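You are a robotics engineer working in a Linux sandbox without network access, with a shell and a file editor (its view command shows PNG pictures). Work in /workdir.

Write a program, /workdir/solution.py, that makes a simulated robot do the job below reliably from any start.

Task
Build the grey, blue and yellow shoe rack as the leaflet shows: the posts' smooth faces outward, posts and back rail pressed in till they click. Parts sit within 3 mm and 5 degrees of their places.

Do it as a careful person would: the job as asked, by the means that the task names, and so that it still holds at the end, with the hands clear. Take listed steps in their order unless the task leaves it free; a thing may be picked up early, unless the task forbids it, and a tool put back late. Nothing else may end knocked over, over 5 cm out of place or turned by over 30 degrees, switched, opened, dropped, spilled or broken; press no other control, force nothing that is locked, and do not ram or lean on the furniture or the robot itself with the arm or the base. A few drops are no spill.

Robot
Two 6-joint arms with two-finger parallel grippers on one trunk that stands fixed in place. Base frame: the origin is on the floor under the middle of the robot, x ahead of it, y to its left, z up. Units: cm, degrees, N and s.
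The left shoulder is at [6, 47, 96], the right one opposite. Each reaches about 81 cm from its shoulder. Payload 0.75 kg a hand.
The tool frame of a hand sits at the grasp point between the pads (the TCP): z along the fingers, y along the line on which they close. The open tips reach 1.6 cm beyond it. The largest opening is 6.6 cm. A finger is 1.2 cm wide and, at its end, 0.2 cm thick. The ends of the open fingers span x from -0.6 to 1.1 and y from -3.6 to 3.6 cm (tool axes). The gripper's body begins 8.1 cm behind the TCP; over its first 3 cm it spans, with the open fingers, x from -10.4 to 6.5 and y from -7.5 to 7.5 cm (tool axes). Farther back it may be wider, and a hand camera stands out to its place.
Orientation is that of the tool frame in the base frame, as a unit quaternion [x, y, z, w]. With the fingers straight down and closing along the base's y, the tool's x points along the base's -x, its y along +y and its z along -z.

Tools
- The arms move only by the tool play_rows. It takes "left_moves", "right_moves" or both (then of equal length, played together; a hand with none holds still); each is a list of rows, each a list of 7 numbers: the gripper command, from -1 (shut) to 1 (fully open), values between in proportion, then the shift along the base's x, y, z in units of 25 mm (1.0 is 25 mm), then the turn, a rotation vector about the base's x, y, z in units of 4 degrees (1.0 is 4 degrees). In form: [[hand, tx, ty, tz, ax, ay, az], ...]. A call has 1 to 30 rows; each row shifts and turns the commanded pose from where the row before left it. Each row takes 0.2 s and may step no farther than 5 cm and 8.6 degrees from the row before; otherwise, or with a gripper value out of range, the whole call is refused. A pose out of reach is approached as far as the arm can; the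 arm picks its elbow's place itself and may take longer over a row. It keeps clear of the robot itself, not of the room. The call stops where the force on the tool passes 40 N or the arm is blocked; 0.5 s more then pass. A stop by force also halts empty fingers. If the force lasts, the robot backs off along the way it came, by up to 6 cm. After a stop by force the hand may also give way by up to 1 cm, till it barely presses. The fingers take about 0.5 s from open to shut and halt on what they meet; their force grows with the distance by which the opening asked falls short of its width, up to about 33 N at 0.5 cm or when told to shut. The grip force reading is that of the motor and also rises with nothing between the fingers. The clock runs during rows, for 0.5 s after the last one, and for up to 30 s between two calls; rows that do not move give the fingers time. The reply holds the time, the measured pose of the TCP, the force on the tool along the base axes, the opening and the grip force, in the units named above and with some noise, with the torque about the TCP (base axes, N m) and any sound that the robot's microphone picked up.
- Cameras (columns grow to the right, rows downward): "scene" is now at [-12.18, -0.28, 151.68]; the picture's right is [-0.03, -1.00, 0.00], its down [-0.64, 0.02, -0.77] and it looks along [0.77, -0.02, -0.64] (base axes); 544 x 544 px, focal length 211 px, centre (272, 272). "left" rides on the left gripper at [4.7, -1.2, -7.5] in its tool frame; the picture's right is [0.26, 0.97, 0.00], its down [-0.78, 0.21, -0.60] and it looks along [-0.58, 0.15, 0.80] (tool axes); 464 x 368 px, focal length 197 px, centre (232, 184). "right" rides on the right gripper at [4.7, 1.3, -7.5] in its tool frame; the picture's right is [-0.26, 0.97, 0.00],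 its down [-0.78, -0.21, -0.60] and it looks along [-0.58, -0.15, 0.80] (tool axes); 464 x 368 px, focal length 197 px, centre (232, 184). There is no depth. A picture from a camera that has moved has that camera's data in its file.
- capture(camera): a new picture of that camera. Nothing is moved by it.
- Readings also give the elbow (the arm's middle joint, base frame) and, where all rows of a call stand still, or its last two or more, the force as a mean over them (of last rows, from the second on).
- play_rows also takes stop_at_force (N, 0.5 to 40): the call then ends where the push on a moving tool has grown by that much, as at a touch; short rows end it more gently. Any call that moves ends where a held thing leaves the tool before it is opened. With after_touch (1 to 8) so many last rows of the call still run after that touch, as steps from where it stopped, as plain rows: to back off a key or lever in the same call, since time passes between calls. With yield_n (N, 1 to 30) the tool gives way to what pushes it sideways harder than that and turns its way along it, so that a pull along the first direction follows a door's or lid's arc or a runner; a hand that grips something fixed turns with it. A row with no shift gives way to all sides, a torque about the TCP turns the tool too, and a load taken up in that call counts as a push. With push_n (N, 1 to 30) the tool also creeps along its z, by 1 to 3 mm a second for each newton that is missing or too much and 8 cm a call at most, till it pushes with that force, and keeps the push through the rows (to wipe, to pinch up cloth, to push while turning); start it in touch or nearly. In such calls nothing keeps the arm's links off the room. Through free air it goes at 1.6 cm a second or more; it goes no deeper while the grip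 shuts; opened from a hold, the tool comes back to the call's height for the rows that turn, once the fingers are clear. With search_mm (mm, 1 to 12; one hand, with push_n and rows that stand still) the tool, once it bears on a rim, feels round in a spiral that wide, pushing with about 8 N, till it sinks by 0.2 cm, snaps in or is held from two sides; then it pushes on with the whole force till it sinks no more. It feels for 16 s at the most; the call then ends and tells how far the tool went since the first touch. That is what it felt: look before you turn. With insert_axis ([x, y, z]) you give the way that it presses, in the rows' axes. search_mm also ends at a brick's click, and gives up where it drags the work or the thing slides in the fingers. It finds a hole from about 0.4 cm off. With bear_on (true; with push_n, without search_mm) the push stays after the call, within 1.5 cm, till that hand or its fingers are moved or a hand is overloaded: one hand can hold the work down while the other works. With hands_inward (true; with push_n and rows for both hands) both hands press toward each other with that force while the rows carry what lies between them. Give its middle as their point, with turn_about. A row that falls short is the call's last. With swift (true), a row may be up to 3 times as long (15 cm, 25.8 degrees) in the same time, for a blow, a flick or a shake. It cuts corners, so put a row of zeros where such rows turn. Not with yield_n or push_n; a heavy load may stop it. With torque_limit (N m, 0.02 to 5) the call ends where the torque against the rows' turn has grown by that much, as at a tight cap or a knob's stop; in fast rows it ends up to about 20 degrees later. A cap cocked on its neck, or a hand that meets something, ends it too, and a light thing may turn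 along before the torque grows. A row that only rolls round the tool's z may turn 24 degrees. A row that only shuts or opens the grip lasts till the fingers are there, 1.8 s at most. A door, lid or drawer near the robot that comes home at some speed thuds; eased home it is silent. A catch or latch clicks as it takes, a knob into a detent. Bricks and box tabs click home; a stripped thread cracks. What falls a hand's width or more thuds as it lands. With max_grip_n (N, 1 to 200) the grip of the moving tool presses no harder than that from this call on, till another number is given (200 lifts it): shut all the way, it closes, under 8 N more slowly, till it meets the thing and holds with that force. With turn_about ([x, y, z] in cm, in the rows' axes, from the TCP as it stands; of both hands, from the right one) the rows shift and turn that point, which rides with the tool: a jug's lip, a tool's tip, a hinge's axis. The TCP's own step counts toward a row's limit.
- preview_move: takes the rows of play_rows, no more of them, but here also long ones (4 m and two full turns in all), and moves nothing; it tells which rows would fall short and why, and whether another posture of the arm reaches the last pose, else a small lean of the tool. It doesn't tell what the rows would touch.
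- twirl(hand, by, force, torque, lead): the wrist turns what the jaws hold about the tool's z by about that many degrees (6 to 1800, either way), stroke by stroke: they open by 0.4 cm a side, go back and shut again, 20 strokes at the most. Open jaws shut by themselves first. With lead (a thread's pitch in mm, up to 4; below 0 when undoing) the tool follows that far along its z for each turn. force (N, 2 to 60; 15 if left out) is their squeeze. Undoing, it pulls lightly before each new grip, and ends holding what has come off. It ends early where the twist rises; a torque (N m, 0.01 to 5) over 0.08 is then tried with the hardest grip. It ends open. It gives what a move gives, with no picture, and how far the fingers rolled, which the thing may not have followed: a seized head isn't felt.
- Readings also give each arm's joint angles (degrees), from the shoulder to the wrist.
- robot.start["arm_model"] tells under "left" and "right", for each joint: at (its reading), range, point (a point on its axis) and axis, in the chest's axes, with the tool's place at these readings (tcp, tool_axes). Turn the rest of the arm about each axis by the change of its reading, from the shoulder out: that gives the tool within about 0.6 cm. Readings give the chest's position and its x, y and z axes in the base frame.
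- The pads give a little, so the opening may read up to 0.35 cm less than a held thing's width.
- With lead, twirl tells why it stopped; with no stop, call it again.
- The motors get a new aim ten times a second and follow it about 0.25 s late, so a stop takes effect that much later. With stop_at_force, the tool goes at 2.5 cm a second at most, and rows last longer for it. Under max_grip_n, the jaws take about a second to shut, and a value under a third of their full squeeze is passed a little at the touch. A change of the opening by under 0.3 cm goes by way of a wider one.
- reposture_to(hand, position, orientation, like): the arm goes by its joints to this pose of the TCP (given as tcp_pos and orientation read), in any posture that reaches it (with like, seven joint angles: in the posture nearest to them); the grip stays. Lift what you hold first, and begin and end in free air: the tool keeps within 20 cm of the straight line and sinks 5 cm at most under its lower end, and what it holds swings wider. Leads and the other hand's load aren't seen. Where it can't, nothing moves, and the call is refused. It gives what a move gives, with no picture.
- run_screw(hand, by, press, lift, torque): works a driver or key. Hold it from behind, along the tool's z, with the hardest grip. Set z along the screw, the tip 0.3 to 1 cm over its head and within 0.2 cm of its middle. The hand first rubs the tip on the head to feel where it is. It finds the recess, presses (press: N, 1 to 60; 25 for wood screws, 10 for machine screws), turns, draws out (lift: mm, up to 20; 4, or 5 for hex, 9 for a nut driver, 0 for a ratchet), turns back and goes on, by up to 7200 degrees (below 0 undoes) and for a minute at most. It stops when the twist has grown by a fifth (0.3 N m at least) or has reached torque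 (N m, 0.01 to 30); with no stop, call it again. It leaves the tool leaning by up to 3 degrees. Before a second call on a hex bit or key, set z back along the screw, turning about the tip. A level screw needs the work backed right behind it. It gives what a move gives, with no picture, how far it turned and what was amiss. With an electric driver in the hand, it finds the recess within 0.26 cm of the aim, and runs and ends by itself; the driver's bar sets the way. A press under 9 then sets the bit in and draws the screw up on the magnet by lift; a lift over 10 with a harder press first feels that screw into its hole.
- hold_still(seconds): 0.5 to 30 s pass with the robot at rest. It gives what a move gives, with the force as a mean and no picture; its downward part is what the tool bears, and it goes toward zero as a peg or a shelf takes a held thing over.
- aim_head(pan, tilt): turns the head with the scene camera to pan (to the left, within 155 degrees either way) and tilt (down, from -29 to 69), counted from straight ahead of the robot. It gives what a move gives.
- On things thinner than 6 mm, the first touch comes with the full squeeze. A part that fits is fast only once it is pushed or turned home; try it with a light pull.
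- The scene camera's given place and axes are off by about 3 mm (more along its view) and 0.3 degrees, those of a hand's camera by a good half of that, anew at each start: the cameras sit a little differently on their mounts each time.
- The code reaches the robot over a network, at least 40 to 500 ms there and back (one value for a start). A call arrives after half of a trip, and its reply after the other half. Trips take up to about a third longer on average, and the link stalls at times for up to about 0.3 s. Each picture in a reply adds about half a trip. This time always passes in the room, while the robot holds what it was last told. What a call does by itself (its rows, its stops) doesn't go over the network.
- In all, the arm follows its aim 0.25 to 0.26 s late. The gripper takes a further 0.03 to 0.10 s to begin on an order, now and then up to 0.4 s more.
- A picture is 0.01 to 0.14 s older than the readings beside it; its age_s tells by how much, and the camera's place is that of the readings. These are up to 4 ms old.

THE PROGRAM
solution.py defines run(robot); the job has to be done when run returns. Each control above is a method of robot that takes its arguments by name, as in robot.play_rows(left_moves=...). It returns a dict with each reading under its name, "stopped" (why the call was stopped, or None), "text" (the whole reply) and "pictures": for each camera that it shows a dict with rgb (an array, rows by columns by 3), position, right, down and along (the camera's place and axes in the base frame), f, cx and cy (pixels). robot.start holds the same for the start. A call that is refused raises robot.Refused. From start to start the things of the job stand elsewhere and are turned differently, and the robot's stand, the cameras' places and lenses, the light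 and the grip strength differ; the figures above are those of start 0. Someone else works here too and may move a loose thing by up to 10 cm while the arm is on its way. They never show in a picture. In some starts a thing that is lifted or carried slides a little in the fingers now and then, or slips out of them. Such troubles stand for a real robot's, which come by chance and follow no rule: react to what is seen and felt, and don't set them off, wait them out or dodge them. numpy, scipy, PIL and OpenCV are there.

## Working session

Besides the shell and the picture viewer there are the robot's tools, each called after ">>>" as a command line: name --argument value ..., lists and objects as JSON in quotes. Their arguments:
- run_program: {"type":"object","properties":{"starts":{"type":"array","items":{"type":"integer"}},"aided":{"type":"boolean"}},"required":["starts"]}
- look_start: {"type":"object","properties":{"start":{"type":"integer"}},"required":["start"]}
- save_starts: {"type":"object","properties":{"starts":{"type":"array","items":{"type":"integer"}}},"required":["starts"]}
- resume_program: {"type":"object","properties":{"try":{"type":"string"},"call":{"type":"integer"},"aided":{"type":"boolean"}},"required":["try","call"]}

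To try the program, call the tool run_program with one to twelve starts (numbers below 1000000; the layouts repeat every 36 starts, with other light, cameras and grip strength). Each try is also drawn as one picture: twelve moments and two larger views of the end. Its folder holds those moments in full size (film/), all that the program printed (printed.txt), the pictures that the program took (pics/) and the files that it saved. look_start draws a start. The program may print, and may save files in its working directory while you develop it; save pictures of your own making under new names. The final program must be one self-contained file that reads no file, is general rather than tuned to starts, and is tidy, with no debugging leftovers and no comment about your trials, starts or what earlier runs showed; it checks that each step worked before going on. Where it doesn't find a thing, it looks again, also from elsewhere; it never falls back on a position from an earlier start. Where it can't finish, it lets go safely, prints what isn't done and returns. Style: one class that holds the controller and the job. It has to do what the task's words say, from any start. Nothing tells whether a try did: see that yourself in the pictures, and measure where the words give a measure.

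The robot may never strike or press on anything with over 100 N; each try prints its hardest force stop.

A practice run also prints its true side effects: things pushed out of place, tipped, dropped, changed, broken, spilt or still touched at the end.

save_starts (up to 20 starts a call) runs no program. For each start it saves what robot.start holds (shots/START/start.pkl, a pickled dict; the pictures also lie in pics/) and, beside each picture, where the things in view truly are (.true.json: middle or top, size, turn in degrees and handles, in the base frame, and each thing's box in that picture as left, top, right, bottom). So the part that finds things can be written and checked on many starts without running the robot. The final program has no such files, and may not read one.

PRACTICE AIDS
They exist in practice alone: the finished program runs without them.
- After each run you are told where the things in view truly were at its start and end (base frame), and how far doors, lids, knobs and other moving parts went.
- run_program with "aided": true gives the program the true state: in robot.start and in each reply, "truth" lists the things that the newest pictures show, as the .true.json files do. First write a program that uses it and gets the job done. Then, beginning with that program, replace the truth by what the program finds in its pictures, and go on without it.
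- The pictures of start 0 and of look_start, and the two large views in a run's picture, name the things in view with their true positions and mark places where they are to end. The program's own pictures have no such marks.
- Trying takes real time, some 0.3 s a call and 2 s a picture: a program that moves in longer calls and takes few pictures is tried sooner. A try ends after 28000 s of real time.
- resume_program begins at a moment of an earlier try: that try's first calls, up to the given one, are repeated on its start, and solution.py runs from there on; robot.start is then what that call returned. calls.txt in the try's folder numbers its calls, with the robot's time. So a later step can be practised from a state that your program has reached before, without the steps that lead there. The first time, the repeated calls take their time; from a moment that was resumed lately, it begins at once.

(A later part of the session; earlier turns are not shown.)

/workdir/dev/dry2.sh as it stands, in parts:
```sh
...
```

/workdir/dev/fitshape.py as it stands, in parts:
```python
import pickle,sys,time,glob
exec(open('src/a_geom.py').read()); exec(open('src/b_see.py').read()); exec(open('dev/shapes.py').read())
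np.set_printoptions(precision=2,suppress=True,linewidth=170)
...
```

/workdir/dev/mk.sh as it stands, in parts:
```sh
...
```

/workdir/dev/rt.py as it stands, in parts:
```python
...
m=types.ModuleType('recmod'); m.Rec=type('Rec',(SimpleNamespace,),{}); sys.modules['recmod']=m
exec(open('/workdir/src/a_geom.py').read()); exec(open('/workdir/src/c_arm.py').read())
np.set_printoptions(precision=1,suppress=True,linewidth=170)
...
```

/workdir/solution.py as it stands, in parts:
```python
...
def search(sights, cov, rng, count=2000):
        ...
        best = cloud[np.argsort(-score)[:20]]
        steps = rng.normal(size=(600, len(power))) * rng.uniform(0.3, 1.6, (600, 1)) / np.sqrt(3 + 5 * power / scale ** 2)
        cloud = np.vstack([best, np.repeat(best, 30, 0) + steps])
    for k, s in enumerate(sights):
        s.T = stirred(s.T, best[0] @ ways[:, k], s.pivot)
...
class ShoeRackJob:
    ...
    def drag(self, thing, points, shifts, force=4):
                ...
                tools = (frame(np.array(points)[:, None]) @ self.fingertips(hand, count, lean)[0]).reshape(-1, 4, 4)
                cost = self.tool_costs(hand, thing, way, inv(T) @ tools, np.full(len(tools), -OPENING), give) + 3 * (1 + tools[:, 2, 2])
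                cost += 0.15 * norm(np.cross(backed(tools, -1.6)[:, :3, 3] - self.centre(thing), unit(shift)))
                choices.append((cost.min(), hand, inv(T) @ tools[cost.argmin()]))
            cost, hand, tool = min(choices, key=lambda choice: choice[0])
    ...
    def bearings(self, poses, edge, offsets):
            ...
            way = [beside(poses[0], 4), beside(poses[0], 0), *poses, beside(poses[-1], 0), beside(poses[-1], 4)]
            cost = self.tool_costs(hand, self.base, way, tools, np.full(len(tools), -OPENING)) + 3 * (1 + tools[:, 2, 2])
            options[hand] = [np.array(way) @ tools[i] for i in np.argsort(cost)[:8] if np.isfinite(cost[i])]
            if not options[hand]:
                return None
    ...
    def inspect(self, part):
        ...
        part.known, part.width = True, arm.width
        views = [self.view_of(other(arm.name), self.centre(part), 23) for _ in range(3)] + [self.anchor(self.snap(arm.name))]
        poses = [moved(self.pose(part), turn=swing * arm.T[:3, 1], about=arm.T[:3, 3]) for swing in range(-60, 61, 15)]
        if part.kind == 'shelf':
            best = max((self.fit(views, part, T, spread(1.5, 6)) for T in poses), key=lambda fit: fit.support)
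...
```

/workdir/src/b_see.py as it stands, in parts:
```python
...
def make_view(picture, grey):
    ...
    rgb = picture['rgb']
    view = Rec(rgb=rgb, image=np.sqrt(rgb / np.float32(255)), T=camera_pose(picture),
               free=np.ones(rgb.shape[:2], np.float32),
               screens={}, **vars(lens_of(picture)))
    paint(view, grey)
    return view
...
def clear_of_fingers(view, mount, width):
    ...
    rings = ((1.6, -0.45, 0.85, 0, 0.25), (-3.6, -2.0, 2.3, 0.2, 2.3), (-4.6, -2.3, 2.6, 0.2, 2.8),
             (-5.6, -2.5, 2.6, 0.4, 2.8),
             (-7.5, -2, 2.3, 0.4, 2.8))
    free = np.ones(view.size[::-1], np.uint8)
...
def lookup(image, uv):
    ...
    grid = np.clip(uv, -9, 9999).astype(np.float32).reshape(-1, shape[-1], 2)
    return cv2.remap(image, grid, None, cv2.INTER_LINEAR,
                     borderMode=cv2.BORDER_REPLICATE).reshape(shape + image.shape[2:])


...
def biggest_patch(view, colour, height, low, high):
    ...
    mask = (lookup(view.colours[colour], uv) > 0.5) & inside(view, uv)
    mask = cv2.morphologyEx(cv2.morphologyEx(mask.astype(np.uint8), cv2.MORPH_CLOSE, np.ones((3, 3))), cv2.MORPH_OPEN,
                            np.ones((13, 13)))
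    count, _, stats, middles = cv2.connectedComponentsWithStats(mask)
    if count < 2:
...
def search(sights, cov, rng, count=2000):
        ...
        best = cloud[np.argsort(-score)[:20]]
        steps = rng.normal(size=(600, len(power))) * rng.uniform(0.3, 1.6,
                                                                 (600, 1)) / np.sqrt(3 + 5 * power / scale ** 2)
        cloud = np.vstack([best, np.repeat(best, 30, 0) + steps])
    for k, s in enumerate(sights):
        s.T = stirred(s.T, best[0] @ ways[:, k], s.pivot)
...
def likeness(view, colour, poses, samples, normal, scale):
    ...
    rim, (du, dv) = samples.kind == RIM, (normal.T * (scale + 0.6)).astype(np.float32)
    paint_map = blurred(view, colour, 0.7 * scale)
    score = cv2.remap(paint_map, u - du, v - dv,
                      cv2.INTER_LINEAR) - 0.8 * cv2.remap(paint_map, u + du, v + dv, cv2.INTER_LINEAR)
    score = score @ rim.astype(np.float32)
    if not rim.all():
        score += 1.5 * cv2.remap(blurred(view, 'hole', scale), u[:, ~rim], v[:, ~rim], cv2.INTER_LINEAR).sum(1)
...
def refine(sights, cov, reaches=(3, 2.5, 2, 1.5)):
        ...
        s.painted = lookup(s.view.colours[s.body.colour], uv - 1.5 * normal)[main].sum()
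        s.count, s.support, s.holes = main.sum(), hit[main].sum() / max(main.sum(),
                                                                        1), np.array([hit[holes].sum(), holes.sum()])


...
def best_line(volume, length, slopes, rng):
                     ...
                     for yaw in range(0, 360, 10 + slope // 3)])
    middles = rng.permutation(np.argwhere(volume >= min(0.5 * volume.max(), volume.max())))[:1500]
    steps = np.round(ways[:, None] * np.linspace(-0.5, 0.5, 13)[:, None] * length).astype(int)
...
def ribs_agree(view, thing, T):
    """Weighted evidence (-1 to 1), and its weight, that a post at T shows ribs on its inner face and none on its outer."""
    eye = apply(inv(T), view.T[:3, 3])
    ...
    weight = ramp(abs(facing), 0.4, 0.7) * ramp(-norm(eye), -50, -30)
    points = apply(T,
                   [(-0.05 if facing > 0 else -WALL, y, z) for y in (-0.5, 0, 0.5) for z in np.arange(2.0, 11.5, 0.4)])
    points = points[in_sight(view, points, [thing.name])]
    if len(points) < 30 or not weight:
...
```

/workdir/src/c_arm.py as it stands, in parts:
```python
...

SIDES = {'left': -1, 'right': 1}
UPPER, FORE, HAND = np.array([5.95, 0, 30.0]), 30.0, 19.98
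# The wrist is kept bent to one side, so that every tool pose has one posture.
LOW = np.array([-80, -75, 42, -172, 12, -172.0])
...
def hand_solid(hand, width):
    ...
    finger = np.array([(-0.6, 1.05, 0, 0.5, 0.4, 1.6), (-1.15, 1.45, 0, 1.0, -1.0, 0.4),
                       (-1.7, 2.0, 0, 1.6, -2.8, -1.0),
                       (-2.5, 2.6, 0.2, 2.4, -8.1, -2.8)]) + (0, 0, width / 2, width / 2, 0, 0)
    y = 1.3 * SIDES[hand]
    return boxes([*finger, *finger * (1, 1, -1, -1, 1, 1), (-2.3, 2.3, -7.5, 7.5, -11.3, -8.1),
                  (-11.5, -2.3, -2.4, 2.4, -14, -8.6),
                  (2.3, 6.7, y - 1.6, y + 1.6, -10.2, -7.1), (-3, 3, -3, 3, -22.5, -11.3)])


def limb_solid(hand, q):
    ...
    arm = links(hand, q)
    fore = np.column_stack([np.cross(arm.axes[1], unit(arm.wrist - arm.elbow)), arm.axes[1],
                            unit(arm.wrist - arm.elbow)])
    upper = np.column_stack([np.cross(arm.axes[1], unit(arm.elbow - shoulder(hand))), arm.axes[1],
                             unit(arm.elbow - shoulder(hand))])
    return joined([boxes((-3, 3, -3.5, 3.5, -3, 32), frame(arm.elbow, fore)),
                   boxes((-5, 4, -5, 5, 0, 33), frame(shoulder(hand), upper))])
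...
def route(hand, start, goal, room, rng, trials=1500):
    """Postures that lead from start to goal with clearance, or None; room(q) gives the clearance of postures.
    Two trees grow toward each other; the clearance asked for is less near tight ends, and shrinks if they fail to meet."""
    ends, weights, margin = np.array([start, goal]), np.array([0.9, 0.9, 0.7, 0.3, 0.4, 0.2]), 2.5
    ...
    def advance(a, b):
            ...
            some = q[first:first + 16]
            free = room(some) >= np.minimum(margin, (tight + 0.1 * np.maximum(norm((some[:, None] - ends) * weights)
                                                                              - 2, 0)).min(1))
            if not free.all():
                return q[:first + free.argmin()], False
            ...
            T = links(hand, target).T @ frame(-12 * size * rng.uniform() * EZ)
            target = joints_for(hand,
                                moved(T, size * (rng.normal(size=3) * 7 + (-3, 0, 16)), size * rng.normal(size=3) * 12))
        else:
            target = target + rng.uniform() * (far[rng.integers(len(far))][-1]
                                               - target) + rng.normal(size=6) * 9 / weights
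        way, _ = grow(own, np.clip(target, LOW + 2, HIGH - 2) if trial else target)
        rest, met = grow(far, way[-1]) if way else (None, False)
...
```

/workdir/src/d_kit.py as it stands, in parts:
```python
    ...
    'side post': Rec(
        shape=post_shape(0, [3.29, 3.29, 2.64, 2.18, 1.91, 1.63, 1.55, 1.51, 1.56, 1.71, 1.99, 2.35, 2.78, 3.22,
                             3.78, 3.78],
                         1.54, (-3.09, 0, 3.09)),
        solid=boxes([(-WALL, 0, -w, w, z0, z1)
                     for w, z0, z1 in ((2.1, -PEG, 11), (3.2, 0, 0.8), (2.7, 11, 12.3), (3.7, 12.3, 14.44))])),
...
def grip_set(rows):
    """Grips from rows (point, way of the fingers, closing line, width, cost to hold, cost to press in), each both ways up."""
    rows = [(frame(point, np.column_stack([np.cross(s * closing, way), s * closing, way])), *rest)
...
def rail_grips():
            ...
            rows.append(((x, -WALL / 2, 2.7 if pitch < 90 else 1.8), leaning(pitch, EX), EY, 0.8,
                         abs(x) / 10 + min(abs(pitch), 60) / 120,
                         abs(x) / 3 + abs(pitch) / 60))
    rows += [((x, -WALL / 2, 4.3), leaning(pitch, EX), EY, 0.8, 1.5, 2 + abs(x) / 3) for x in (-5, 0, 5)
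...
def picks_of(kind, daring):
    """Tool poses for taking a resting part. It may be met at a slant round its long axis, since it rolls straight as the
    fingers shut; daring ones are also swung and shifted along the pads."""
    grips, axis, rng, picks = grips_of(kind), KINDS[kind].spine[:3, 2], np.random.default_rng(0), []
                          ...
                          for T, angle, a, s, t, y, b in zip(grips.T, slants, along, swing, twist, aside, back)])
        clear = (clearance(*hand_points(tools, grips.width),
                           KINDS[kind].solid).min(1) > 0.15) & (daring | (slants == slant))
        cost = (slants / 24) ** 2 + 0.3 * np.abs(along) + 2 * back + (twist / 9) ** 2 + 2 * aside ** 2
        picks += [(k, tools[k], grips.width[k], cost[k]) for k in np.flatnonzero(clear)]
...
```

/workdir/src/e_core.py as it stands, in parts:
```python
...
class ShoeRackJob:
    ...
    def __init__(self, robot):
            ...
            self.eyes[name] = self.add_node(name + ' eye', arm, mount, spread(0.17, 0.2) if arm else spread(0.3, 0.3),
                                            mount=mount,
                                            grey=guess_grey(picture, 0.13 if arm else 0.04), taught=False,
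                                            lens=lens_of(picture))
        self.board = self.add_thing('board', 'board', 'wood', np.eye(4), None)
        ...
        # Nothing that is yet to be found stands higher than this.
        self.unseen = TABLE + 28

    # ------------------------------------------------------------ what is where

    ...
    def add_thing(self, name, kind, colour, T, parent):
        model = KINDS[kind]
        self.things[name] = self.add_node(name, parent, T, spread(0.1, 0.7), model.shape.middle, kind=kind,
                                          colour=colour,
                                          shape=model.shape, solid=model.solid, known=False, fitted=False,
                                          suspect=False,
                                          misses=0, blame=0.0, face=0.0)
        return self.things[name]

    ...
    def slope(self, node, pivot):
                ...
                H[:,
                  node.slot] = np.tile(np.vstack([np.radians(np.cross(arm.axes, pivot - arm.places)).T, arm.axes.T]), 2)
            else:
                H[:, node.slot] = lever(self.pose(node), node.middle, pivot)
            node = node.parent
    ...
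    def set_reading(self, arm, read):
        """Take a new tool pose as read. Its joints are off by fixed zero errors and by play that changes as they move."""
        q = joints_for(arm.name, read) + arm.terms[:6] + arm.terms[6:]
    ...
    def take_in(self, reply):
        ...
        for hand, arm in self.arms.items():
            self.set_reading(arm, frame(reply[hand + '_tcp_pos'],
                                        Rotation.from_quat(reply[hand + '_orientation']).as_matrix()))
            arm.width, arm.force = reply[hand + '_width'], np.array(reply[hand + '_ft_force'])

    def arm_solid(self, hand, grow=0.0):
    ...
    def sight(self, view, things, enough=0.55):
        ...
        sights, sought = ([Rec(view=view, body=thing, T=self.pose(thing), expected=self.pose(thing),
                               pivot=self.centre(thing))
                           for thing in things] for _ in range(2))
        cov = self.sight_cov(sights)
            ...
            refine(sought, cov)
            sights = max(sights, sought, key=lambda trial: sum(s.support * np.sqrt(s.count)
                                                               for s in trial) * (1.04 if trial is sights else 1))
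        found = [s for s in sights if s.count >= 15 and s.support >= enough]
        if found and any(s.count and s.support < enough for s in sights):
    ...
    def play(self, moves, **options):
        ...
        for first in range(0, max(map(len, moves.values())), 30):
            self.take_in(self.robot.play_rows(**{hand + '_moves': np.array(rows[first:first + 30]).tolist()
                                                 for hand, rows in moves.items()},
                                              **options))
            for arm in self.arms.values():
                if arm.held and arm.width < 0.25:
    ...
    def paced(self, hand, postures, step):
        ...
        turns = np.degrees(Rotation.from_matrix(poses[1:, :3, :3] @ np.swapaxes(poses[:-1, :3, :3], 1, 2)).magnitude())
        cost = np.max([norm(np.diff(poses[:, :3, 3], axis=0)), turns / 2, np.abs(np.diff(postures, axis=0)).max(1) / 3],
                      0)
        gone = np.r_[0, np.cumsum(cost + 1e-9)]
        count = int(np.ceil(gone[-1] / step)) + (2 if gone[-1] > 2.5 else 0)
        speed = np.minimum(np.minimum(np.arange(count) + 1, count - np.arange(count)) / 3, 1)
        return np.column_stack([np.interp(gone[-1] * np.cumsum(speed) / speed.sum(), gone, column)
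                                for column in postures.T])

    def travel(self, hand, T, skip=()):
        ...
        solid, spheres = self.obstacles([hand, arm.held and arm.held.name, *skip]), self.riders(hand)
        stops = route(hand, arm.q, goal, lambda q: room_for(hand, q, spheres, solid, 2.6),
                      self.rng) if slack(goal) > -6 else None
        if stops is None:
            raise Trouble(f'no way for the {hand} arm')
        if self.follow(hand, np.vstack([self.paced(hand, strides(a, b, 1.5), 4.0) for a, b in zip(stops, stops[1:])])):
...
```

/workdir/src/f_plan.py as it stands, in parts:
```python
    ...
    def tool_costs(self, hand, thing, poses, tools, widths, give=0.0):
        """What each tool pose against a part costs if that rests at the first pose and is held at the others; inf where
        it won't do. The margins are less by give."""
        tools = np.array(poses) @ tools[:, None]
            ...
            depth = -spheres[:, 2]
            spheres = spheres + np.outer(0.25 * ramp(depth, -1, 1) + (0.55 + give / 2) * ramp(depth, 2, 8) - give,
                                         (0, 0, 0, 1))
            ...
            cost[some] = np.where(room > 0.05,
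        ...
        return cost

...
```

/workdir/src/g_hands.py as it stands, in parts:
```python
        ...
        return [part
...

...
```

```bash
cd /workdir && cp -r src /tmp/src_039pre && cat > /tmp/t1.py <<'EOF'
exec(open('/workdir/dev/ed.py').read())
B='src/b_see.py'
sub(B,"""    view = Rec(rgb=rgb, image=np.sqrt(rgb / np.float32(255)), T=camera_pose(picture),
               free=np.ones(rgb.shape[:2], np.float32),
               screens={}, **vars(lens_of(picture)))
""","""    view = Rec(rgb=rgb, image=np.sqrt(rgb / np.float32(255)), T=camera_pose(picture), screens={},
               free=np.ones(rgb.shape[:2], np.float32), **vars(lens_of(picture)))
""")
sub(B,"""             (-5.6, -2.5, 2.6, 0.4, 2.8),
             (-7.5, -2, 2.3, 0.4, 2.8))""","""             (-5.6, -2.5, 2.6, 0.4, 2.8), (-7.5, -2, 2.3, 0.4, 2.8))""")
sub(B,"""    return cv2.remap(image, grid, None, cv2.INTER_LINEAR,
                     borderMode=cv2.BORDER_REPLICATE).reshape(shape + image.shape[2:])
""","""    values = cv2.remap(image, grid, None, cv2.INTER_LINEAR, borderMode=cv2.BORDER_REPLICATE)
    return values.reshape(shape + image.shape[2:])
""")
sub(B,"""    mask = cv2.morphologyEx(cv2.morphologyEx(mask.astype(np.uint8), cv2.MORPH_CLOSE, np.ones((3, 3))), cv2.MORPH_OPEN,
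                            np.ones((13, 13)))
""","""    mask = cv2.morphologyEx(mask.astype(np.uint8), cv2.MORPH_CLOSE, np.ones((3, 3)))
    mask = cv2.morphologyEx(mask, cv2.MORPH_OPEN, np.ones((13, 13)))
""")
sub(B,"""        steps = rng.normal(size=(600, len(power))) * rng.uniform(0.3, 1.6,
                                                                 (600, 1)) / np.sqrt(3 + 5 * power / scale ** 2)
        cloud = np.vstack([best, np.repeat(best, 30, 0) + steps])
""","""        steps = rng.normal(size=(600, len(power))) * rng.uniform(0.3, 1.6, (600, 1))
        cloud = np.vstack([best, np.repeat(best, 30, 0) + steps / np.sqrt(3 + 5 * power / scale ** 2)])
""")
sub(B,"""    paint_map = blurred(view, colour, 0.7 * scale)
    score = cv2.remap(paint_map, u - du, v - dv,
                      cv2.INTER_LINEAR) - 0.8 * cv2.remap(paint_map, u + du, v + dv, cv2.INTER_LINEAR)
    score = score @ rim.astype(np.float32)
""","""    paint_map = blurred(view, colour, 0.7 * scale)
    within, without = (cv2.remap(paint_map, u + s * du, v + s * dv, cv2.INTER_LINEAR) for s in (-1, 1))
    score = (within - 0.8 * without) @ rim.astype(np.float32)
""")
sub(B,"""        s.count, s.support, s.holes = main.sum(), hit[main].sum() / max(main.sum(),
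                                                                        1), np.array([hit[holes].sum(), holes.sum()])
""","""        s.count, s.support = main.sum(), hit[main].sum() / max(main.sum(), 1)
        s.holes = np.array([hit[holes].sum(), holes.sum()])
""")
sub(B,'''"""Weighted evidence (-1 to 1), and its weight, that a post at T shows ribs on its inner face and none on its outer."""''',
 '''"""Weighted evidence (-1 to 1), and its weight, that a post at T has ribs inside and none outside."""''')
sub(B,"""    points = apply(T,
                   [(-0.05 if facing > 0 else -WALL, y, z) for y in (-0.5, 0, 0.5) for z in np.arange(2.0, 11.5, 0.4)])
""","""    x = -0.05 if facing > 0 else -WALL
    points = apply(T, [(x, y, z) for y in (-0.5, 0, 0.5) for z in np.arange(2.0, 11.5, 0.4)])
""")
sub(B,"middles = rng.permutation(np.argwhere(volume >= min(0.5 * volume.max(), volume.max())))[:1500]","middles = rng.permutation(np.argwhere(volume >= min(0.5 * volume.max(), volume.max())))[:1500]")

C='src/c_arm.py'
sub(C,"""                       (-1.7, 2.0, 0, 1.6, -2.8, -1.0),
                       (-2.5, 2.6, 0.2, 2.4, -8.1, -2.8)]) + (0, 0, width / 2, width / 2, 0, 0)
    y = 1.3 * SIDES[hand]
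    return boxes([*finger, *finger * (1, 1, -1, -1, 1, 1), (-2.3, 2.3, -7.5, 7.5, -11.3, -8.1),
                  (-11.5, -2.3, -2.4, 2.4, -14, -8.6),
                  (2.3, 6.7, y - 1.6, y + 1.6, -10.2, -7.1), (-3, 3, -3, 3, -22.5, -11.3)])
""","""                       (-1.7, 2.0, 0, 1.6, -2.8, -1.0), (-2.5, 2.6, 0.2, 2.4, -8.1, -2.8)])
    finger[:, 2:4] += width / 2
    y = 1.3 * SIDES[hand]
    body = [(-2.3, 2.3, -7.5, 7.5, -11.3, -8.1), (-11.5, -2.3, -2.4, 2.4, -14, -8.6),
            (2.3, 6.7, y - 1.6, y + 1.6, -10.2, -7.1), (-3, 3, -3, 3, -22.5, -11.3)]
    return boxes([*finger, *finger * (1, 1, -1, -1, 1, 1), *body])
""")
sub(C,"""    fore = np.column_stack([np.cross(arm.axes[1], unit(arm.wrist - arm.elbow)), arm.axes[1],
                            unit(arm.wrist - arm.elbow)])
    upper = np.column_stack([np.cross(arm.axes[1], unit(arm.elbow - shoulder(hand))), arm.axes[1],
                             unit(arm.elbow - shoulder(hand))])
""","""    fore, upper = (np.column_stack([np.cross(arm.axes[1], way), arm.axes[1], way])
                   for way in (unit(arm.wrist - arm.elbow), unit(arm.elbow - shoulder(hand))))
""")
sub(C,'''    Two trees grow toward each other; the clearance asked for is less near tight ends, and shrinks if they fail to meet."""''',
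'''    Two trees grow toward each other. Less clearance is asked for near tight ends, and if they fail to meet."""''')
sub(C,"""            free = room(some) >= np.minimum(margin, (tight + 0.1 * np.maximum(norm((some[:, None] - ends) * weights)
                                                                              - 2, 0)).min(1))
""","""            away = np.maximum(norm((some[:, None] - ends) * weights) - 2, 0)
            free = room(some) >= np.minimum(margin, (tight + 0.1 * away).min(1))
""")
sub(C,"""            target = joints_for(hand,
                                moved(T, size * (rng.normal(size=3) * 7 + (-3, 0, 16)), size * rng.normal(size=3) * 12))
        else:
            target = target + rng.uniform() * (far[rng.integers(len(far))][-1]
                                               - target) + rng.normal(size=6) * 9 / weights
""","""            T = moved(T, size * (rng.normal(size=3) * 7 + (-3, 0, 16)), size * rng.normal(size=3) * 12)
            target = joints_for(hand, T)
        else:
            toward = rng.uniform() * (far[rng.integers(len(far))][-1] - target)
            target = target + toward + rng.normal(size=6) * 9 / weights
""")

D='src/d_kit.py'
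sub(D,"""        shape=post_shape(0, [3.29, 3.29, 2.64, 2.18, 1.91, 1.63, 1.55, 1.51, 1.56, 1.71, 1.99, 2.35, 2.78, 3.22,
                             3.78, 3.78],
                         1.54, (-3.09, 0, 3.09)),
""","""        shape=post_shape(0, [3.29, 3.29, 2.64, 2.18, 1.91, 1.63, 1.55, 1.51, 1.56, 1.71, 1.99, 2.35, 2.78, 3.22,
                             3.78, 3.78], 1.54, (-3.09, 0, 3.09)),
""")
sub(D,'''"""Grips from rows (point, way of the fingers, closing line, width, cost to hold, cost to press in), each both ways up."""''',
'''"""Grips, each both ways up, from rows (point, way of the fingers, closing line, width, costs to hold and press)."""''')
sub(D,'''    """Tool poses for taking a resting part. It may be met at a slant round its long axis, since it rolls straight as the
    fingers shut; daring ones are also swung and shifted along the pads."""''',
'''    """Tool poses for taking a resting part. It may be met at a slant round its long axis, since it rolls straight
    as the fingers shut; daring ones are also swung and shifted along the pads."""''')
sub(D,"""                         abs(x) / 10 + min(abs(pitch), 60) / 120,
                         abs(x) / 3 + abs(pitch) / 60))""","""                         abs(x) / 10 + min(abs(pitch), 60) / 120, abs(x) / 3 + abs(pitch) / 60))""")
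sub(D,"""        clear = (clearance(*hand_points(tools, grips.width),
                           KINDS[kind].solid).min(1) > 0.15) & (daring | (slants == slant))
""","""        room = clearance(*hand_points(tools, grips.width), KINDS[kind].solid).min(1)
        clear = (room > 0.15) & (daring | (slants == slant))
""")

E='src/e_core.py'
sub(E,"""                                            mount=mount,
                                            grey=guess_grey(picture, 0.13 if arm else 0.04), taught=False,
                                            lens=lens_of(picture))""","""                                            mount=mount, lens=lens_of(picture), taught=False,
                                            grey=guess_grey(picture, 0.13 if arm else 0.04))""")
sub(E,"""        self.things[name] = self.add_node(name, parent, T, spread(0.1, 0.7), model.shape.middle, kind=kind,
                                          colour=colour,
                                          shape=model.shape, solid=model.solid, known=False, fitted=False,
                                          suspect=False,
                                          misses=0, blame=0.0, face=0.0)
""","""        self.things[name] = self.add_node(name, parent, T, spread(0.1, 0.7), model.shape.middle, kind=kind,
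                                          colour=colour, shape=model.shape, solid=model.solid, known=False,
                                          fitted=False, suspect=False, misses=0, blame=0.0, face=0.0)
""")
sub(E,"""                H[:,
                  node.slot] = np.tile(np.vstack([np.radians(np.cross(arm.axes, pivot - arm.places)).T, arm.axes.T]), 2)
""","""                shifts = np.radians(np.cross(arm.axes, pivot - arm.places))
                H[:, node.slot] = np.tile(np.vstack([shifts.T, arm.axes.T]), 2)
""")
sub(E,'''"""Take a new tool pose as read. Its joints are off by fixed zero errors and by play that changes as they move."""''',
'''"""Take a new tool pose as read. Its joints are off by fixed errors, and by play that changes as they move."""''')
sub(E,"""            self.set_reading(arm, frame(reply[hand + '_tcp_pos'],
                                        Rotation.from_quat(reply[hand + '_orientation']).as_matrix()))
            arm.width, arm.force = reply[hand + '_width'], np.array(reply[hand + '_ft_force'])
""","""            rotation = Rotation.from_quat(reply[hand + '_orientation']).as_matrix()
            self.set_reading(arm, frame(reply[hand + '_tcp_pos'], rotation))
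            arm.width = reply[hand + '_width']
""")
sub(E,"""                               pivot=self.centre(thing))
                           for thing in things] for _ in range(2))""","""                               pivot=self.centre(thing)) for thing in things] for _ in range(2))""")
sub(E,"""            sights = max(sights, sought, key=lambda trial: sum(s.support * np.sqrt(s.count)
                                                               for s in trial) * (1.04 if trial is sights else 1))
""","""            near, far = (sum(s.support * np.sqrt(s.count) for s in trial) for trial in (sights, sought))
            sights = sought if far > 1.04 * near else sights
""")
sub(E,"""            self.take_in(self.robot.play_rows(**{hand + '_moves': np.array(rows[first:first + 30]).tolist()
                                                 for hand, rows in moves.items()},
                                              **options))
""","""            some = {hand + '_moves': np.array(rows[first:first + 30]).tolist() for hand, rows in moves.items()}
            self.take_in(self.robot.play_rows(**some, **options))
""")
sub(E,"""        cost = np.max([norm(np.diff(poses[:, :3, 3], axis=0)), turns / 2, np.abs(np.diff(postures, axis=0)).max(1) / 3],
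                      0)
        gone = np.r_[0, np.cumsum(cost + 1e-9)]
""","""        shifts, bends = norm(np.diff(poses[:, :3, 3], axis=0)), np.abs(np.diff(postures, axis=0)).max(1)
        gone = np.r_[0, np.cumsum(np.max([shifts, turns / 2, bends / 3], 0) + 1e-9)]
""")
sub(E,"""        return np.column_stack([np.interp(gone[-1] * np.cumsum(speed) / speed.sum(), gone, column)
                                for column in postures.T])
""","""        marks = gone[-1] * np.cumsum(speed) / speed.sum()
        return np.column_stack([np.interp(marks, gone, column) for column in postures.T])
""")
sub(E,"""        stops = route(hand, arm.q, goal, lambda q: room_for(hand, q, spheres, solid, 2.6),
                      self.rng) if slack(goal) > -6 else None
        if stops is None:
""","""        stops = slack(goal) > -6 and route(hand, arm.q, goal, lambda q: room_for(hand, q, spheres, solid, 2.6), self.rng)
        if not stops:
""".replace("        stops = slack(goal) > -6 and route(hand, arm.q, goal, lambda q: room_for(hand, q, spheres, solid, 2.6), self.rng)\n",
"        room = lambda q: room_for(hand, q, spheres, solid, 2.6)\n        stops = slack(goal) > -6 and route(hand, arm.q, goal, room, self.rng)\n"))

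F='src/f_plan.py'
sub(F,'''        """What each tool pose against a part costs if that rests at the first pose and is held at the others; inf where
        it won't do. The margins are less by give."""''','''        """What each tool pose against a part costs if that rests at the first pose and is held at the others;
        inf where it won't do. The margins are less by give."""''')
sub(F,"""            spheres = spheres + np.outer(0.25 * ramp(depth, -1, 1) + (0.55 + give / 2) * ramp(depth, 2, 8) - give,
                                         (0, 0, 0, 1))
""","""            margin = 0.25 * ramp(depth, -1, 1) + (0.55 + give / 2) * ramp(depth, 2, 8) - give
            spheres = spheres + np.outer(margin, (0, 0, 0, 1))
""")
sub(F,"""            cost[some] = np.where(room > 0.05,
                                  0.8 * (1 - ramp(room, 0, 1.2)) + 1.2 * (1 - ramp(loose[some], 1, 14)), np.inf)
""","""            tightness = 0.8 * (1 - ramp(room, 0, 1.2)) + 1.2 * (1 - ramp(loose[some], 1, 14))
            cost[some] = np.where(room > 0.05, tightness, np.inf)
""")
sub(F,'''"""The cheapest chain of grips, from hand to hand, that brings a part to one of the goals (each a list of poses)."""''',
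'''"""The cheapest chain of grips, from hand to hand, that brings a part to one of the goals (lists of poses)."""''')
sub(F,"""                cost[source, held], cost[held,
                                         others] = 1, passing(room_beside(grips, tools[held], grips.width[thing.grip]))
""","""                cost[source, held] = 1
                cost[held, others] = passing(room_beside(grips, tools[held], grips.width[thing.grip]))
""")
sub(F,"""        score[best] += 3 * np.mean(lookup(clear_of_fingers(eye.lens, eye.T, arm.width), uv) * inside(eye.lens, uv, 12),
                                   -1)
""","""        shown = lookup(clear_of_fingers(eye.lens, eye.T, arm.width), uv) * inside(eye.lens, uv, 12)
        score[best] += 3 * shown.mean(-1)
""")

G='src/g_hands.py'
sub(G,'''"""Bring an open hand before its grip on a part and look. Tells whether the part is still as the step took it to be."""''',
'''"""Bring an open hand before its grip on a part and look. Tells whether the part is where it was thought."""''')
sub(G,"""        return [part
                for part in self.loose_parts() if part is not thing and not self.holder(part) and not self.holder(thing)
                and self.overlap(thing, part, rises, -0.1) > 2 * self.overlap(part, thing, rises, -0.1) + 2]
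""","""        resting = [part for part in self.loose_parts() if not self.holder(part)]
        return [part for part in resting if part is not thing and not self.holder(thing)
                and self.overlap(thing, part, rises, -0.1) > 2 * self.overlap(part, thing, rises, -0.1) + 2]
""")

H='src/h_fit.py'
sub(H,"""        # If it doesn't click where the hand has got to, the part has swung in the fingers, and the hand goes back over the holes.
""","""        # If it doesn't click where the hand has got to, it has swung in the fingers: go back over the holes.
""")
sub(H,"""            if self.push(arm.name, moved(arm.T, 0.05 * way + back * (hole - pivot), gap(self.pose(part), place)[1],
                                         pivot), force, 0.35 - 0.2 * back):
                return True
            if self.push(arm.name, arm.T, 2 * force, 1):
                return True
""","""            righted = moved(arm.T, 0.05 * way + back * (hole - pivot), gap(self.pose(part), place)[1], pivot)
            if self.push(arm.name, righted, force, 0.35 - 0.2 * back) or self.push(arm.name, arm.T, 2 * force, 1):
                return True
""")
sub(H,'''"""A side post's outline is the same both ways round; make sure that its ribs aren't on the face to go outward."""''',
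'''"""A side post's outline is the same both ways round; make sure that its ribs won't face outward."""''')
sub(H,"""        spheres, around = beads(self.base.solid), joined(self.solids([*SIDES,
                                                                      *(thing.name for thing in self.rack())]).values())
""","""        spheres = beads(self.base.solid)
        around = joined(self.solids([*SIDES, *(thing.name for thing in self.rack())]).values())
""")
sub(H,'''"""With empty hands, look again at loose parts that may have been moved, and take off the rack any that lie on it."""''',
'''"""With empty hands, look again at loose parts that may have moved, and take off the rack any lying on it."""''')
sub(H,'''"""Rest a shelf on the posts' tabs and circle it about till it drops over them. Where it stays up, it goes first next time."""''',
'''"""Rest a shelf on the posts' tabs and circle it about till it drops over them. If one side stays up,
        that side goes down first in the next attempt."""''')
sub(H,"""        aim = lambda x, y, z, share=1: place(x, y, z + 0.2 * share * norm(lean)) @ frame(rotation=rot(share * lean)) @ inv(shelf.T)
        watch = lambda: self.watch_held(shelf, below, apply(place(0, 0, -1), tabs), place(0, 0, 0))
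        self.park(eye)
""","""        watch = lambda: self.watch_held(shelf, below, apply(place(0, 0, -1), tabs), place(0, 0, 0))

        def aim(x, y, z, share=1):
            return place(x, y, z + 0.2 * share * norm(lean)) @ frame(rotation=rot(share * lean)) @ inv(shelf.T)

        self.park(eye)
""")
sub(H,"""                self.follow(hand, joints_for(hand, frame(min(rise, 1.2) * EZ) @ spiral), push_n=2,
                            insert_axis=[0, 0, -1])
""","""                path = joints_for(hand, frame(min(rise, 1.2) * EZ) @ spiral)
                self.follow(hand, path, push_n=2, insert_axis=[0, 0, -1])
""")

J='src/j_find.py'
sub(J,"""        odd = lambda level: 1.6 * cv2.dilate(ramp(np.abs(shade / level - 1), 0.04, 0.09),
                                             np.ones((3, 3))) * view.colours[colour] - 0.6
""","""        contrast = lambda level: cv2.dilate(ramp(np.abs(shade / level - 1), 0.04, 0.09), np.ones((3, 3)))
        odd = lambda level: 1.6 * contrast(level) * view.colours[colour] - 0.6
""")
sub(J,"""            values.append((lookup(self.evidence(view, thing.colour),
                                  uv) * inside(view, uv, 1)).reshape(-1) * (X[:, 2] > 5))
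""","""            value = lookup(self.evidence(view, thing.colour), uv) * inside(view, uv, 1)
            values.append(value.reshape(-1) * (X[:, 2] > 5))
""")
sub(J,"""            some = some[clearance(points[some, None], 0,
                                  joined([self.keep_out(), *shunned, *self.solids(SIDES).values()]), 1) > -0.4]
""","""            taken = joined([self.keep_out(), *shunned, *self.solids(SIDES).values()])
            some = some[clearance(points[some, None], 0, taken, 1) > -0.4]
""")
sub(J,"""            fits = sorted(fits, key=lambda fit: -fit.support)[:count]
            fits = [self.fit(views, thing, fit.T,
                             along(fit.T @ inv(back), spread(size, (7 * size, 7 * size, 20 * size)))) for fit in fits]
""","""            fits, cov = sorted(fits, key=lambda fit: -fit.support)[:count], size ** 2 * spread(1, (7, 7, 20))
            fits = [self.fit(views, thing, fit.T, along(fit.T @ inv(back), cov)) for fit in fits]
""")
sub(J,"""            if min(best.support, best.merit) > 0.66 - 0.04 * before and all(best.merit - fit.merit > 0.07
                                                                            - 0.035 * before for fit in rivals):
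""","""            unrivalled = all(best.merit - fit.merit > 0.07 - 0.035 * before for fit in rivals)
            if unrivalled and min(best.support, best.merit) > 0.66 - 0.04 * before:
""")

K='src/k_base.py'
sub(K,'''"""The loose parts that the grey shelf would meet on its course, or that the rack would later make hard to get at."""''',
'''"""The loose parts that the grey shelf would meet on its course, or that the rack would make hard to get at."""''')
sub(K,"""                if self.holder(thing) or slabs and room(joined(slabs)) < 1.2 or thing.colour != 'grey' and room(carried(poses[-1], self.base.solid)) < 5:
""","""                met = slabs and room(joined(slabs)) < 1.2
                shut_in = thing.colour != 'grey' and room(carried(poses[-1], self.base.solid)) < 5
                if met or shut_in or self.holder(thing):
""")
sub(K,'''"""Random ways to hold the shut hand, tips down, with the lowest point at the origin; and the hand's spheres in each."""
        R = Rotation.from_rotvec(self.rng.uniform(-lean, lean, (count, 3)) * (1, 1, 0),
                                 degrees=True).as_matrix() @ np.diag([-1.0, 1, -1])
        R, spheres = R @ spin(2, self.rng.uniform(0, 360, count)), hand_spheres(hand, 0.0)
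''','''"""Random poses of the shut hand, tips down and its lowest point at the origin; and its spheres in each."""
        R = Rotation.from_rotvec(self.rng.uniform(-lean, lean, (count, 3)) * (1, 1, 0), degrees=True).as_matrix()
        R, spheres = R @ DOWNWARD @ spin(2, self.rng.uniform(0, 360, count)), hand_spheres(hand, 0.0)
''')
sub(C,"SIDES = {'left': -1, 'right': 1}\n","SIDES = {'left': -1, 'right': 1}\nDOWNWARD = np.diag([-1.0, 1, -1])\n")
sub(G,"np.diag([-1.0, 1, -1]))","DOWNWARD)")
sub(K,'''"""Press the shut fingertips on one of some points on top of a resting thing, and draw it along by the first shift that can be made."""''',
'''"""Press the shut fingertips on one of some points on top of a resting thing, and draw it along by the first
        of the shifts that can be made."""''')
sub(K,"""        for count, lean, give, shift in [(*effort, shift) for effort in ((400, 45, 0), (4000, 70, 0.5))
                                         for shift in shifts]:
""","""        for (count, lean, give), shift in product(((400, 45, 0), (4000, 70, 0.5)), shifts):
""")
sub(K,"""                cost = self.tool_costs(hand, thing, way, inv(T) @ tools, np.full(len(tools), -OPENING),
                                       give) + 3 * (1 + tools[:, 2, 2])
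""","""                cost = self.tool_costs(hand, thing, way, inv(T) @ tools, np.full(len(tools), -OPENING), give)
                cost += 3 * (1 + tools[:, 2, 2])
""")
sub(K,"""        self.rest(thing, moved(self.pose(thing), gap(start, self.arms[hand].T)[0] * (0.85, 0.85, 0)),
                  spread(0.03, 0.03))
""","""        gone = gap(start, self.arms[hand].T)[0] * (0.85, 0.85, 0)
        self.rest(thing, moved(self.pose(thing), gone), spread(0.03, 0.03))
""")
sub(K,"""        shifts = [shift
                  for shift in shifts if all(room(k * shift) > min(room(0), 0.2) - 0.15 for k in (0.2, 0.4, 0.7, 1))]
""","""        least = min(room(0), 0.2) - 0.15
        shifts = [shift for shift in shifts if all(room(k * shift) > least for k in (0.2, 0.4, 0.7, 1))]
""")
sub(K,'''        """For each hand, tool poses by which the shut fingertips come to bear on opposite edges of the grey shelf, go with it
        through the poses and leave it; None if the arms can't."""''','''        """For each hand, tool poses by which the shut fingertips come to bear on opposite edges of the grey shelf,
        go with it through the poses and leave it; None if the arms can't."""''')
sub(K,"""            tools = side @ frame(np.outer((DEEP if k % 2 else WIDE) + out - 0.45, EX)
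                                 + (0, along, 0.55 - THICK)) @ tools
""","""            places = np.outer((DEEP if k % 2 else WIDE) + out - 0.45, EX) + (0, along, 0.55 - THICK)
            tools = side @ frame(places) @ tools
""")
sub(K,"""            cost = self.tool_costs(hand, self.base, way, tools,
                                   np.full(len(tools), -OPENING)) + 3 * (1 + tools[:, 2, 2])
""","""            cost = self.tool_costs(hand, self.base, way, tools, np.full(len(tools), -OPENING))
            cost += 3 * (1 + tools[:, 2, 2])
""")
sub(K,'''"""Turn the grey shelf between the fingertips of both hands, to the first of the poses that they can get it to."""''',
'''"""Turn the grey shelf between the fingertips of both hands, to the first of the poses that they can reach."""''')
sub(K,"""        views = [self.view_of(other(arm.name), self.centre(part), 23)
                 for _ in range(3)] + [self.anchor(self.snap(arm.name))]
""","""        views = [self.view_of(other(arm.name), self.centre(part), 23) for _ in range(3)]
        views.append(self.anchor(self.snap(arm.name)))
""")
sub(K,"""            best = self.turned_fits(views, part, [T @ KINDS[part.kind].spine for T in [self.pose(part), *poses]],
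                                    (0,), rolls)[0]
""","""            spines = [T @ KINDS[part.kind].spine for T in [self.pose(part), *poses]]
            best = self.turned_fits(views, part, spines, (0,), rolls)[0]
""")
sub(K,"""            if room_for(hand, arm.q[None], self.riders(hand),
                        self.obstacles([hand, arm.held and arm.held.name]))[0] < 1.5:
""","""            solid = self.obstacles([hand, arm.held and arm.held.name])
            if room_for(hand, arm.q[None], self.riders(hand), solid)[0] < 1.5:
""")
sub(K,"""            self.travel(hand, self.viewpoint(hand, points, [], near,
                                             0.7 * unit(points.mean(0) - self.arms[hand].T[:3, 3]), steep=0.25))
""","""            before = unit(points.mean(0) - self.arms[hand].T[:3, 3])
            self.travel(hand, self.viewpoint(hand, points, [], near, 0.7 * before, steep=0.25))
""")
sub('src/i_survey.py',"        self.unseen = TABLE\n        return views\n","        self.unseen = TABLE\n        return views  # dev\n")
EOF
python3 /tmp/t1.py && grep -n "\.force" src/*.py dev/tail.py; awk 'length>120 && !/self\.log/ {print FILENAME": "FNR": "length}' src/*.py; cat /tmp/d.py; sed -n 1,200p dev/dry.py | head -80
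```

```text
for n in NS:
    d=dry(state('026_start%d'%n)); t0=time.time(); r=''
    try: d.build()
    except KeyError as e: r='FAIL %s'%e
    print(n,r,'shoves',d.shoves,'takes',d.takes,'calls',d.n(),'%.0f s'%(time.time()-t0),'travel cpu sum %.0f max %.0f rows mean %.0f max %d'%(*(f(d.tt,0)[i] for i,f in ((0,np.sum),(0,np.max),(1,np.mean),(1,np.max))),),flush=True)
# kinematic dry run without vision
exec(open('/workdir/dev/plan.py').read().split("if __name__=='__main__':\n    t_=time.time(); exec(sys")[0])
os.chdir('/tmp/fake'); G['FRICTION']*=0
class Dry(Dev):
    pics=deep=False; verbose=False
    def look(s,c,*t): return []
    def snap(s,c): raise KeyError('snap')
    def log(s,*a):
        s.lines=getattr(s,'lines',[])+[(s.n(),a)]
        if s.verbose: print('   [%d]'%s.n(),*a,flush=True)
        if a[0]=='TROUBLE':
            for n,b in [l for l in s.lines if l[1][0] not in ('  width','landed','released')][-s.tail:]: print('   [%d]'%n,*b)
            print('   ',[f.name for f in traceback.extract_tb(a[1].__traceback__)]); raise KeyError(str(a[1]))
    tail=7
    def mark(s,*a): s.log('MARK',*a)
    def dump(s,*a): pass
    def set_grip(s,h,w,**o):
        s.fake.wid[h]=w if w else getattr(s,'expect',0); super().set_grip(h,w,**o)
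    def take(s,th,st):
        s.expect=grips_of(th.kind).width[st.grip]; s.takes+=1
        try: super().take(th,st)
        finally: s.expect=0
    def draw_in(s,part,place,entry): s.slide(part.parent.name,place@inv(part.T)); return True
    def follow(s,h,path,**o):
        r=super().follow(h,path,**o)
        if o.get('push_n')==2: s.slide(h,moved(s.arms[h].T,-1.2*EZ))
        return r
    def travel(s,*a):
        t0=time.time(); n=len(s.robot.calls); super().travel(*a); s.tt=getattr(s,'tt',[])+[(time.time()-t0,sum(len(v) for c in s.robot.calls[n:] for v in c[1].values()))]
    def plan_grips(s,th,*a,**k):
        p=super().plan_grips(th,*a,**k)
        if p and 'most' not in k: s.log('plan',show(s,th,p))
        return p
    def turn_base(s,c): s.shoves+=1; super().turn_base(c)
    def drag(s,*c): s.shoves+=10; super().drag(*c)
class F2(Fake):
    def play_rows(s,**k):
        r=super().play_rows(**k)
        for h in SIDES: r[h+'_width']=s.r[h+'_width']=s.wid[h]
        return r
def dry(j,verbose=False):
    d=Dry(F2(0)); d.fake=f=d.robot.robot; f.wid={h:6.6 for h in SIDES}; d.load(j.state()); d.verbose=verbose; d.takes=d.shoves=0; d.unseen=TABLE
    for h,a in d.arms.items():
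        f.r[h+'_tcp_pos']=a.read[:3,3]; f.r[h+'_orientation']=Rot.from_matrix(a.read[:3,:3]).as_quat(); f.r[h+'_width']=6.6
    for t in d.things.values(): t.misses=0
    return d
if __name__=='__main__':
    t_=time.time(); exec(sys.argv[1]); print('%.1f s'%(time.time()-t_))
```

```bash
cd /workdir && cat > dev/final.py <<'EOF'
import glob, re, ast, sys
src = ''.join(open(f).read() for f in sorted(glob.glob('/workdir/src/*.py')))
src = ''.join(l for l in src.splitlines(True) if not re.match(r'\s*self\.log\(', l) and not l.rstrip().endswith('# dev'))
head = '''"""Build the grey, blue and yellow shoe rack with two arms.

The cameras are fitted to models of the kit's parts, and a Kalman filter joins what they show with the arms'
readings. The robot finds every part, turns the grey shelf so that both arms reach it, and then builds upward:
four posts, a shelf, four posts, a shelf, and the back rail. A post or rail is passed from hand to hand till it
is held right, watched by the other hand's camera, and pressed in till its click is heard. Every step is checked;
a part that has slipped or been moved is looked for again. Units are cm, degrees and N, in the base frame.
"""
'''
tail = '''

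def run(robot):
    ShoeRackJob(robot).work()
'''
out = head + src.rstrip('\n') + '\n' + tail
ast.parse(out)
assert 'self.log' not in out
open(sys.argv[1] if len(sys.argv) > 1 else '/workdir/solution.py', 'w').write(out)
print(len(out.splitlines()), 'lines; longest', max(map(len, out.splitlines())))
EOF
python3 dev/final.py /tmp/final.py; python3 -m pyflakes /tmp/final.py 2>&1 | head; dev/mk.sh dev/x12.py && time dev/dry2.sh 29,0,5,21,22 19,11,25,26,32
```

```text
2519 lines; longest 120
python3.13: No module named pyflakes
29  shoves 11 takes 21 calls 324 32 s travel cpu sum 9 max 1 rows mean 29 max 76
0  shoves 23 takes 24 calls 365 18 s travel cpu sum 7 max 0 rows mean 27 max 80
5  shoves 23 takes 20 calls 325 18 s travel cpu sum 10 max 1 rows mean 26 max 83
21  shoves 12 takes 19 calls 303 18 s travel cpu sum 8 max 1 rows mean 28 max 79
22  shoves 10 takes 24 calls 337 17 s travel cpu sum 6 max 1 rows mean 27 max 57
104.4 s
19  shoves 22 takes 22 calls 340 26 s travel cpu sum 9 max 1 rows mean 27 max 82
11  shoves 22 takes 24 calls 372 20 s travel cpu sum 11 max 2 rows mean 29 max 77
25  shoves 23 takes 29 calls 416 20 s travel cpu sum 9 max 1 rows mean 27 max 52
26  shoves 32 takes 30 calls 430 23 s travel cpu sum 9 max 1 rows mean 29 max 61
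32  shoves 10 takes 22 calls 321 16 s travel cpu sum 9 max 1 rows mean 30 max 93
105.6 s
real	1m46.906s
user	3m25.704s
sys	0m1.392s
```

```bash
cd /workdir && python3 dev/final.py && cp solution.py /tmp/final_039.py && python3 -c "
import importlib.util,sys
s=importlib.util.spec_from_file_location('s','/workdir/solution.py'); m=importlib.util.module_from_spec(s); s.loader.exec_module(m); print(m.run)"; rm -rf __pycache__
```

```text
2519 lines; longest 120
<function run at 0x7f162ff48860>
```

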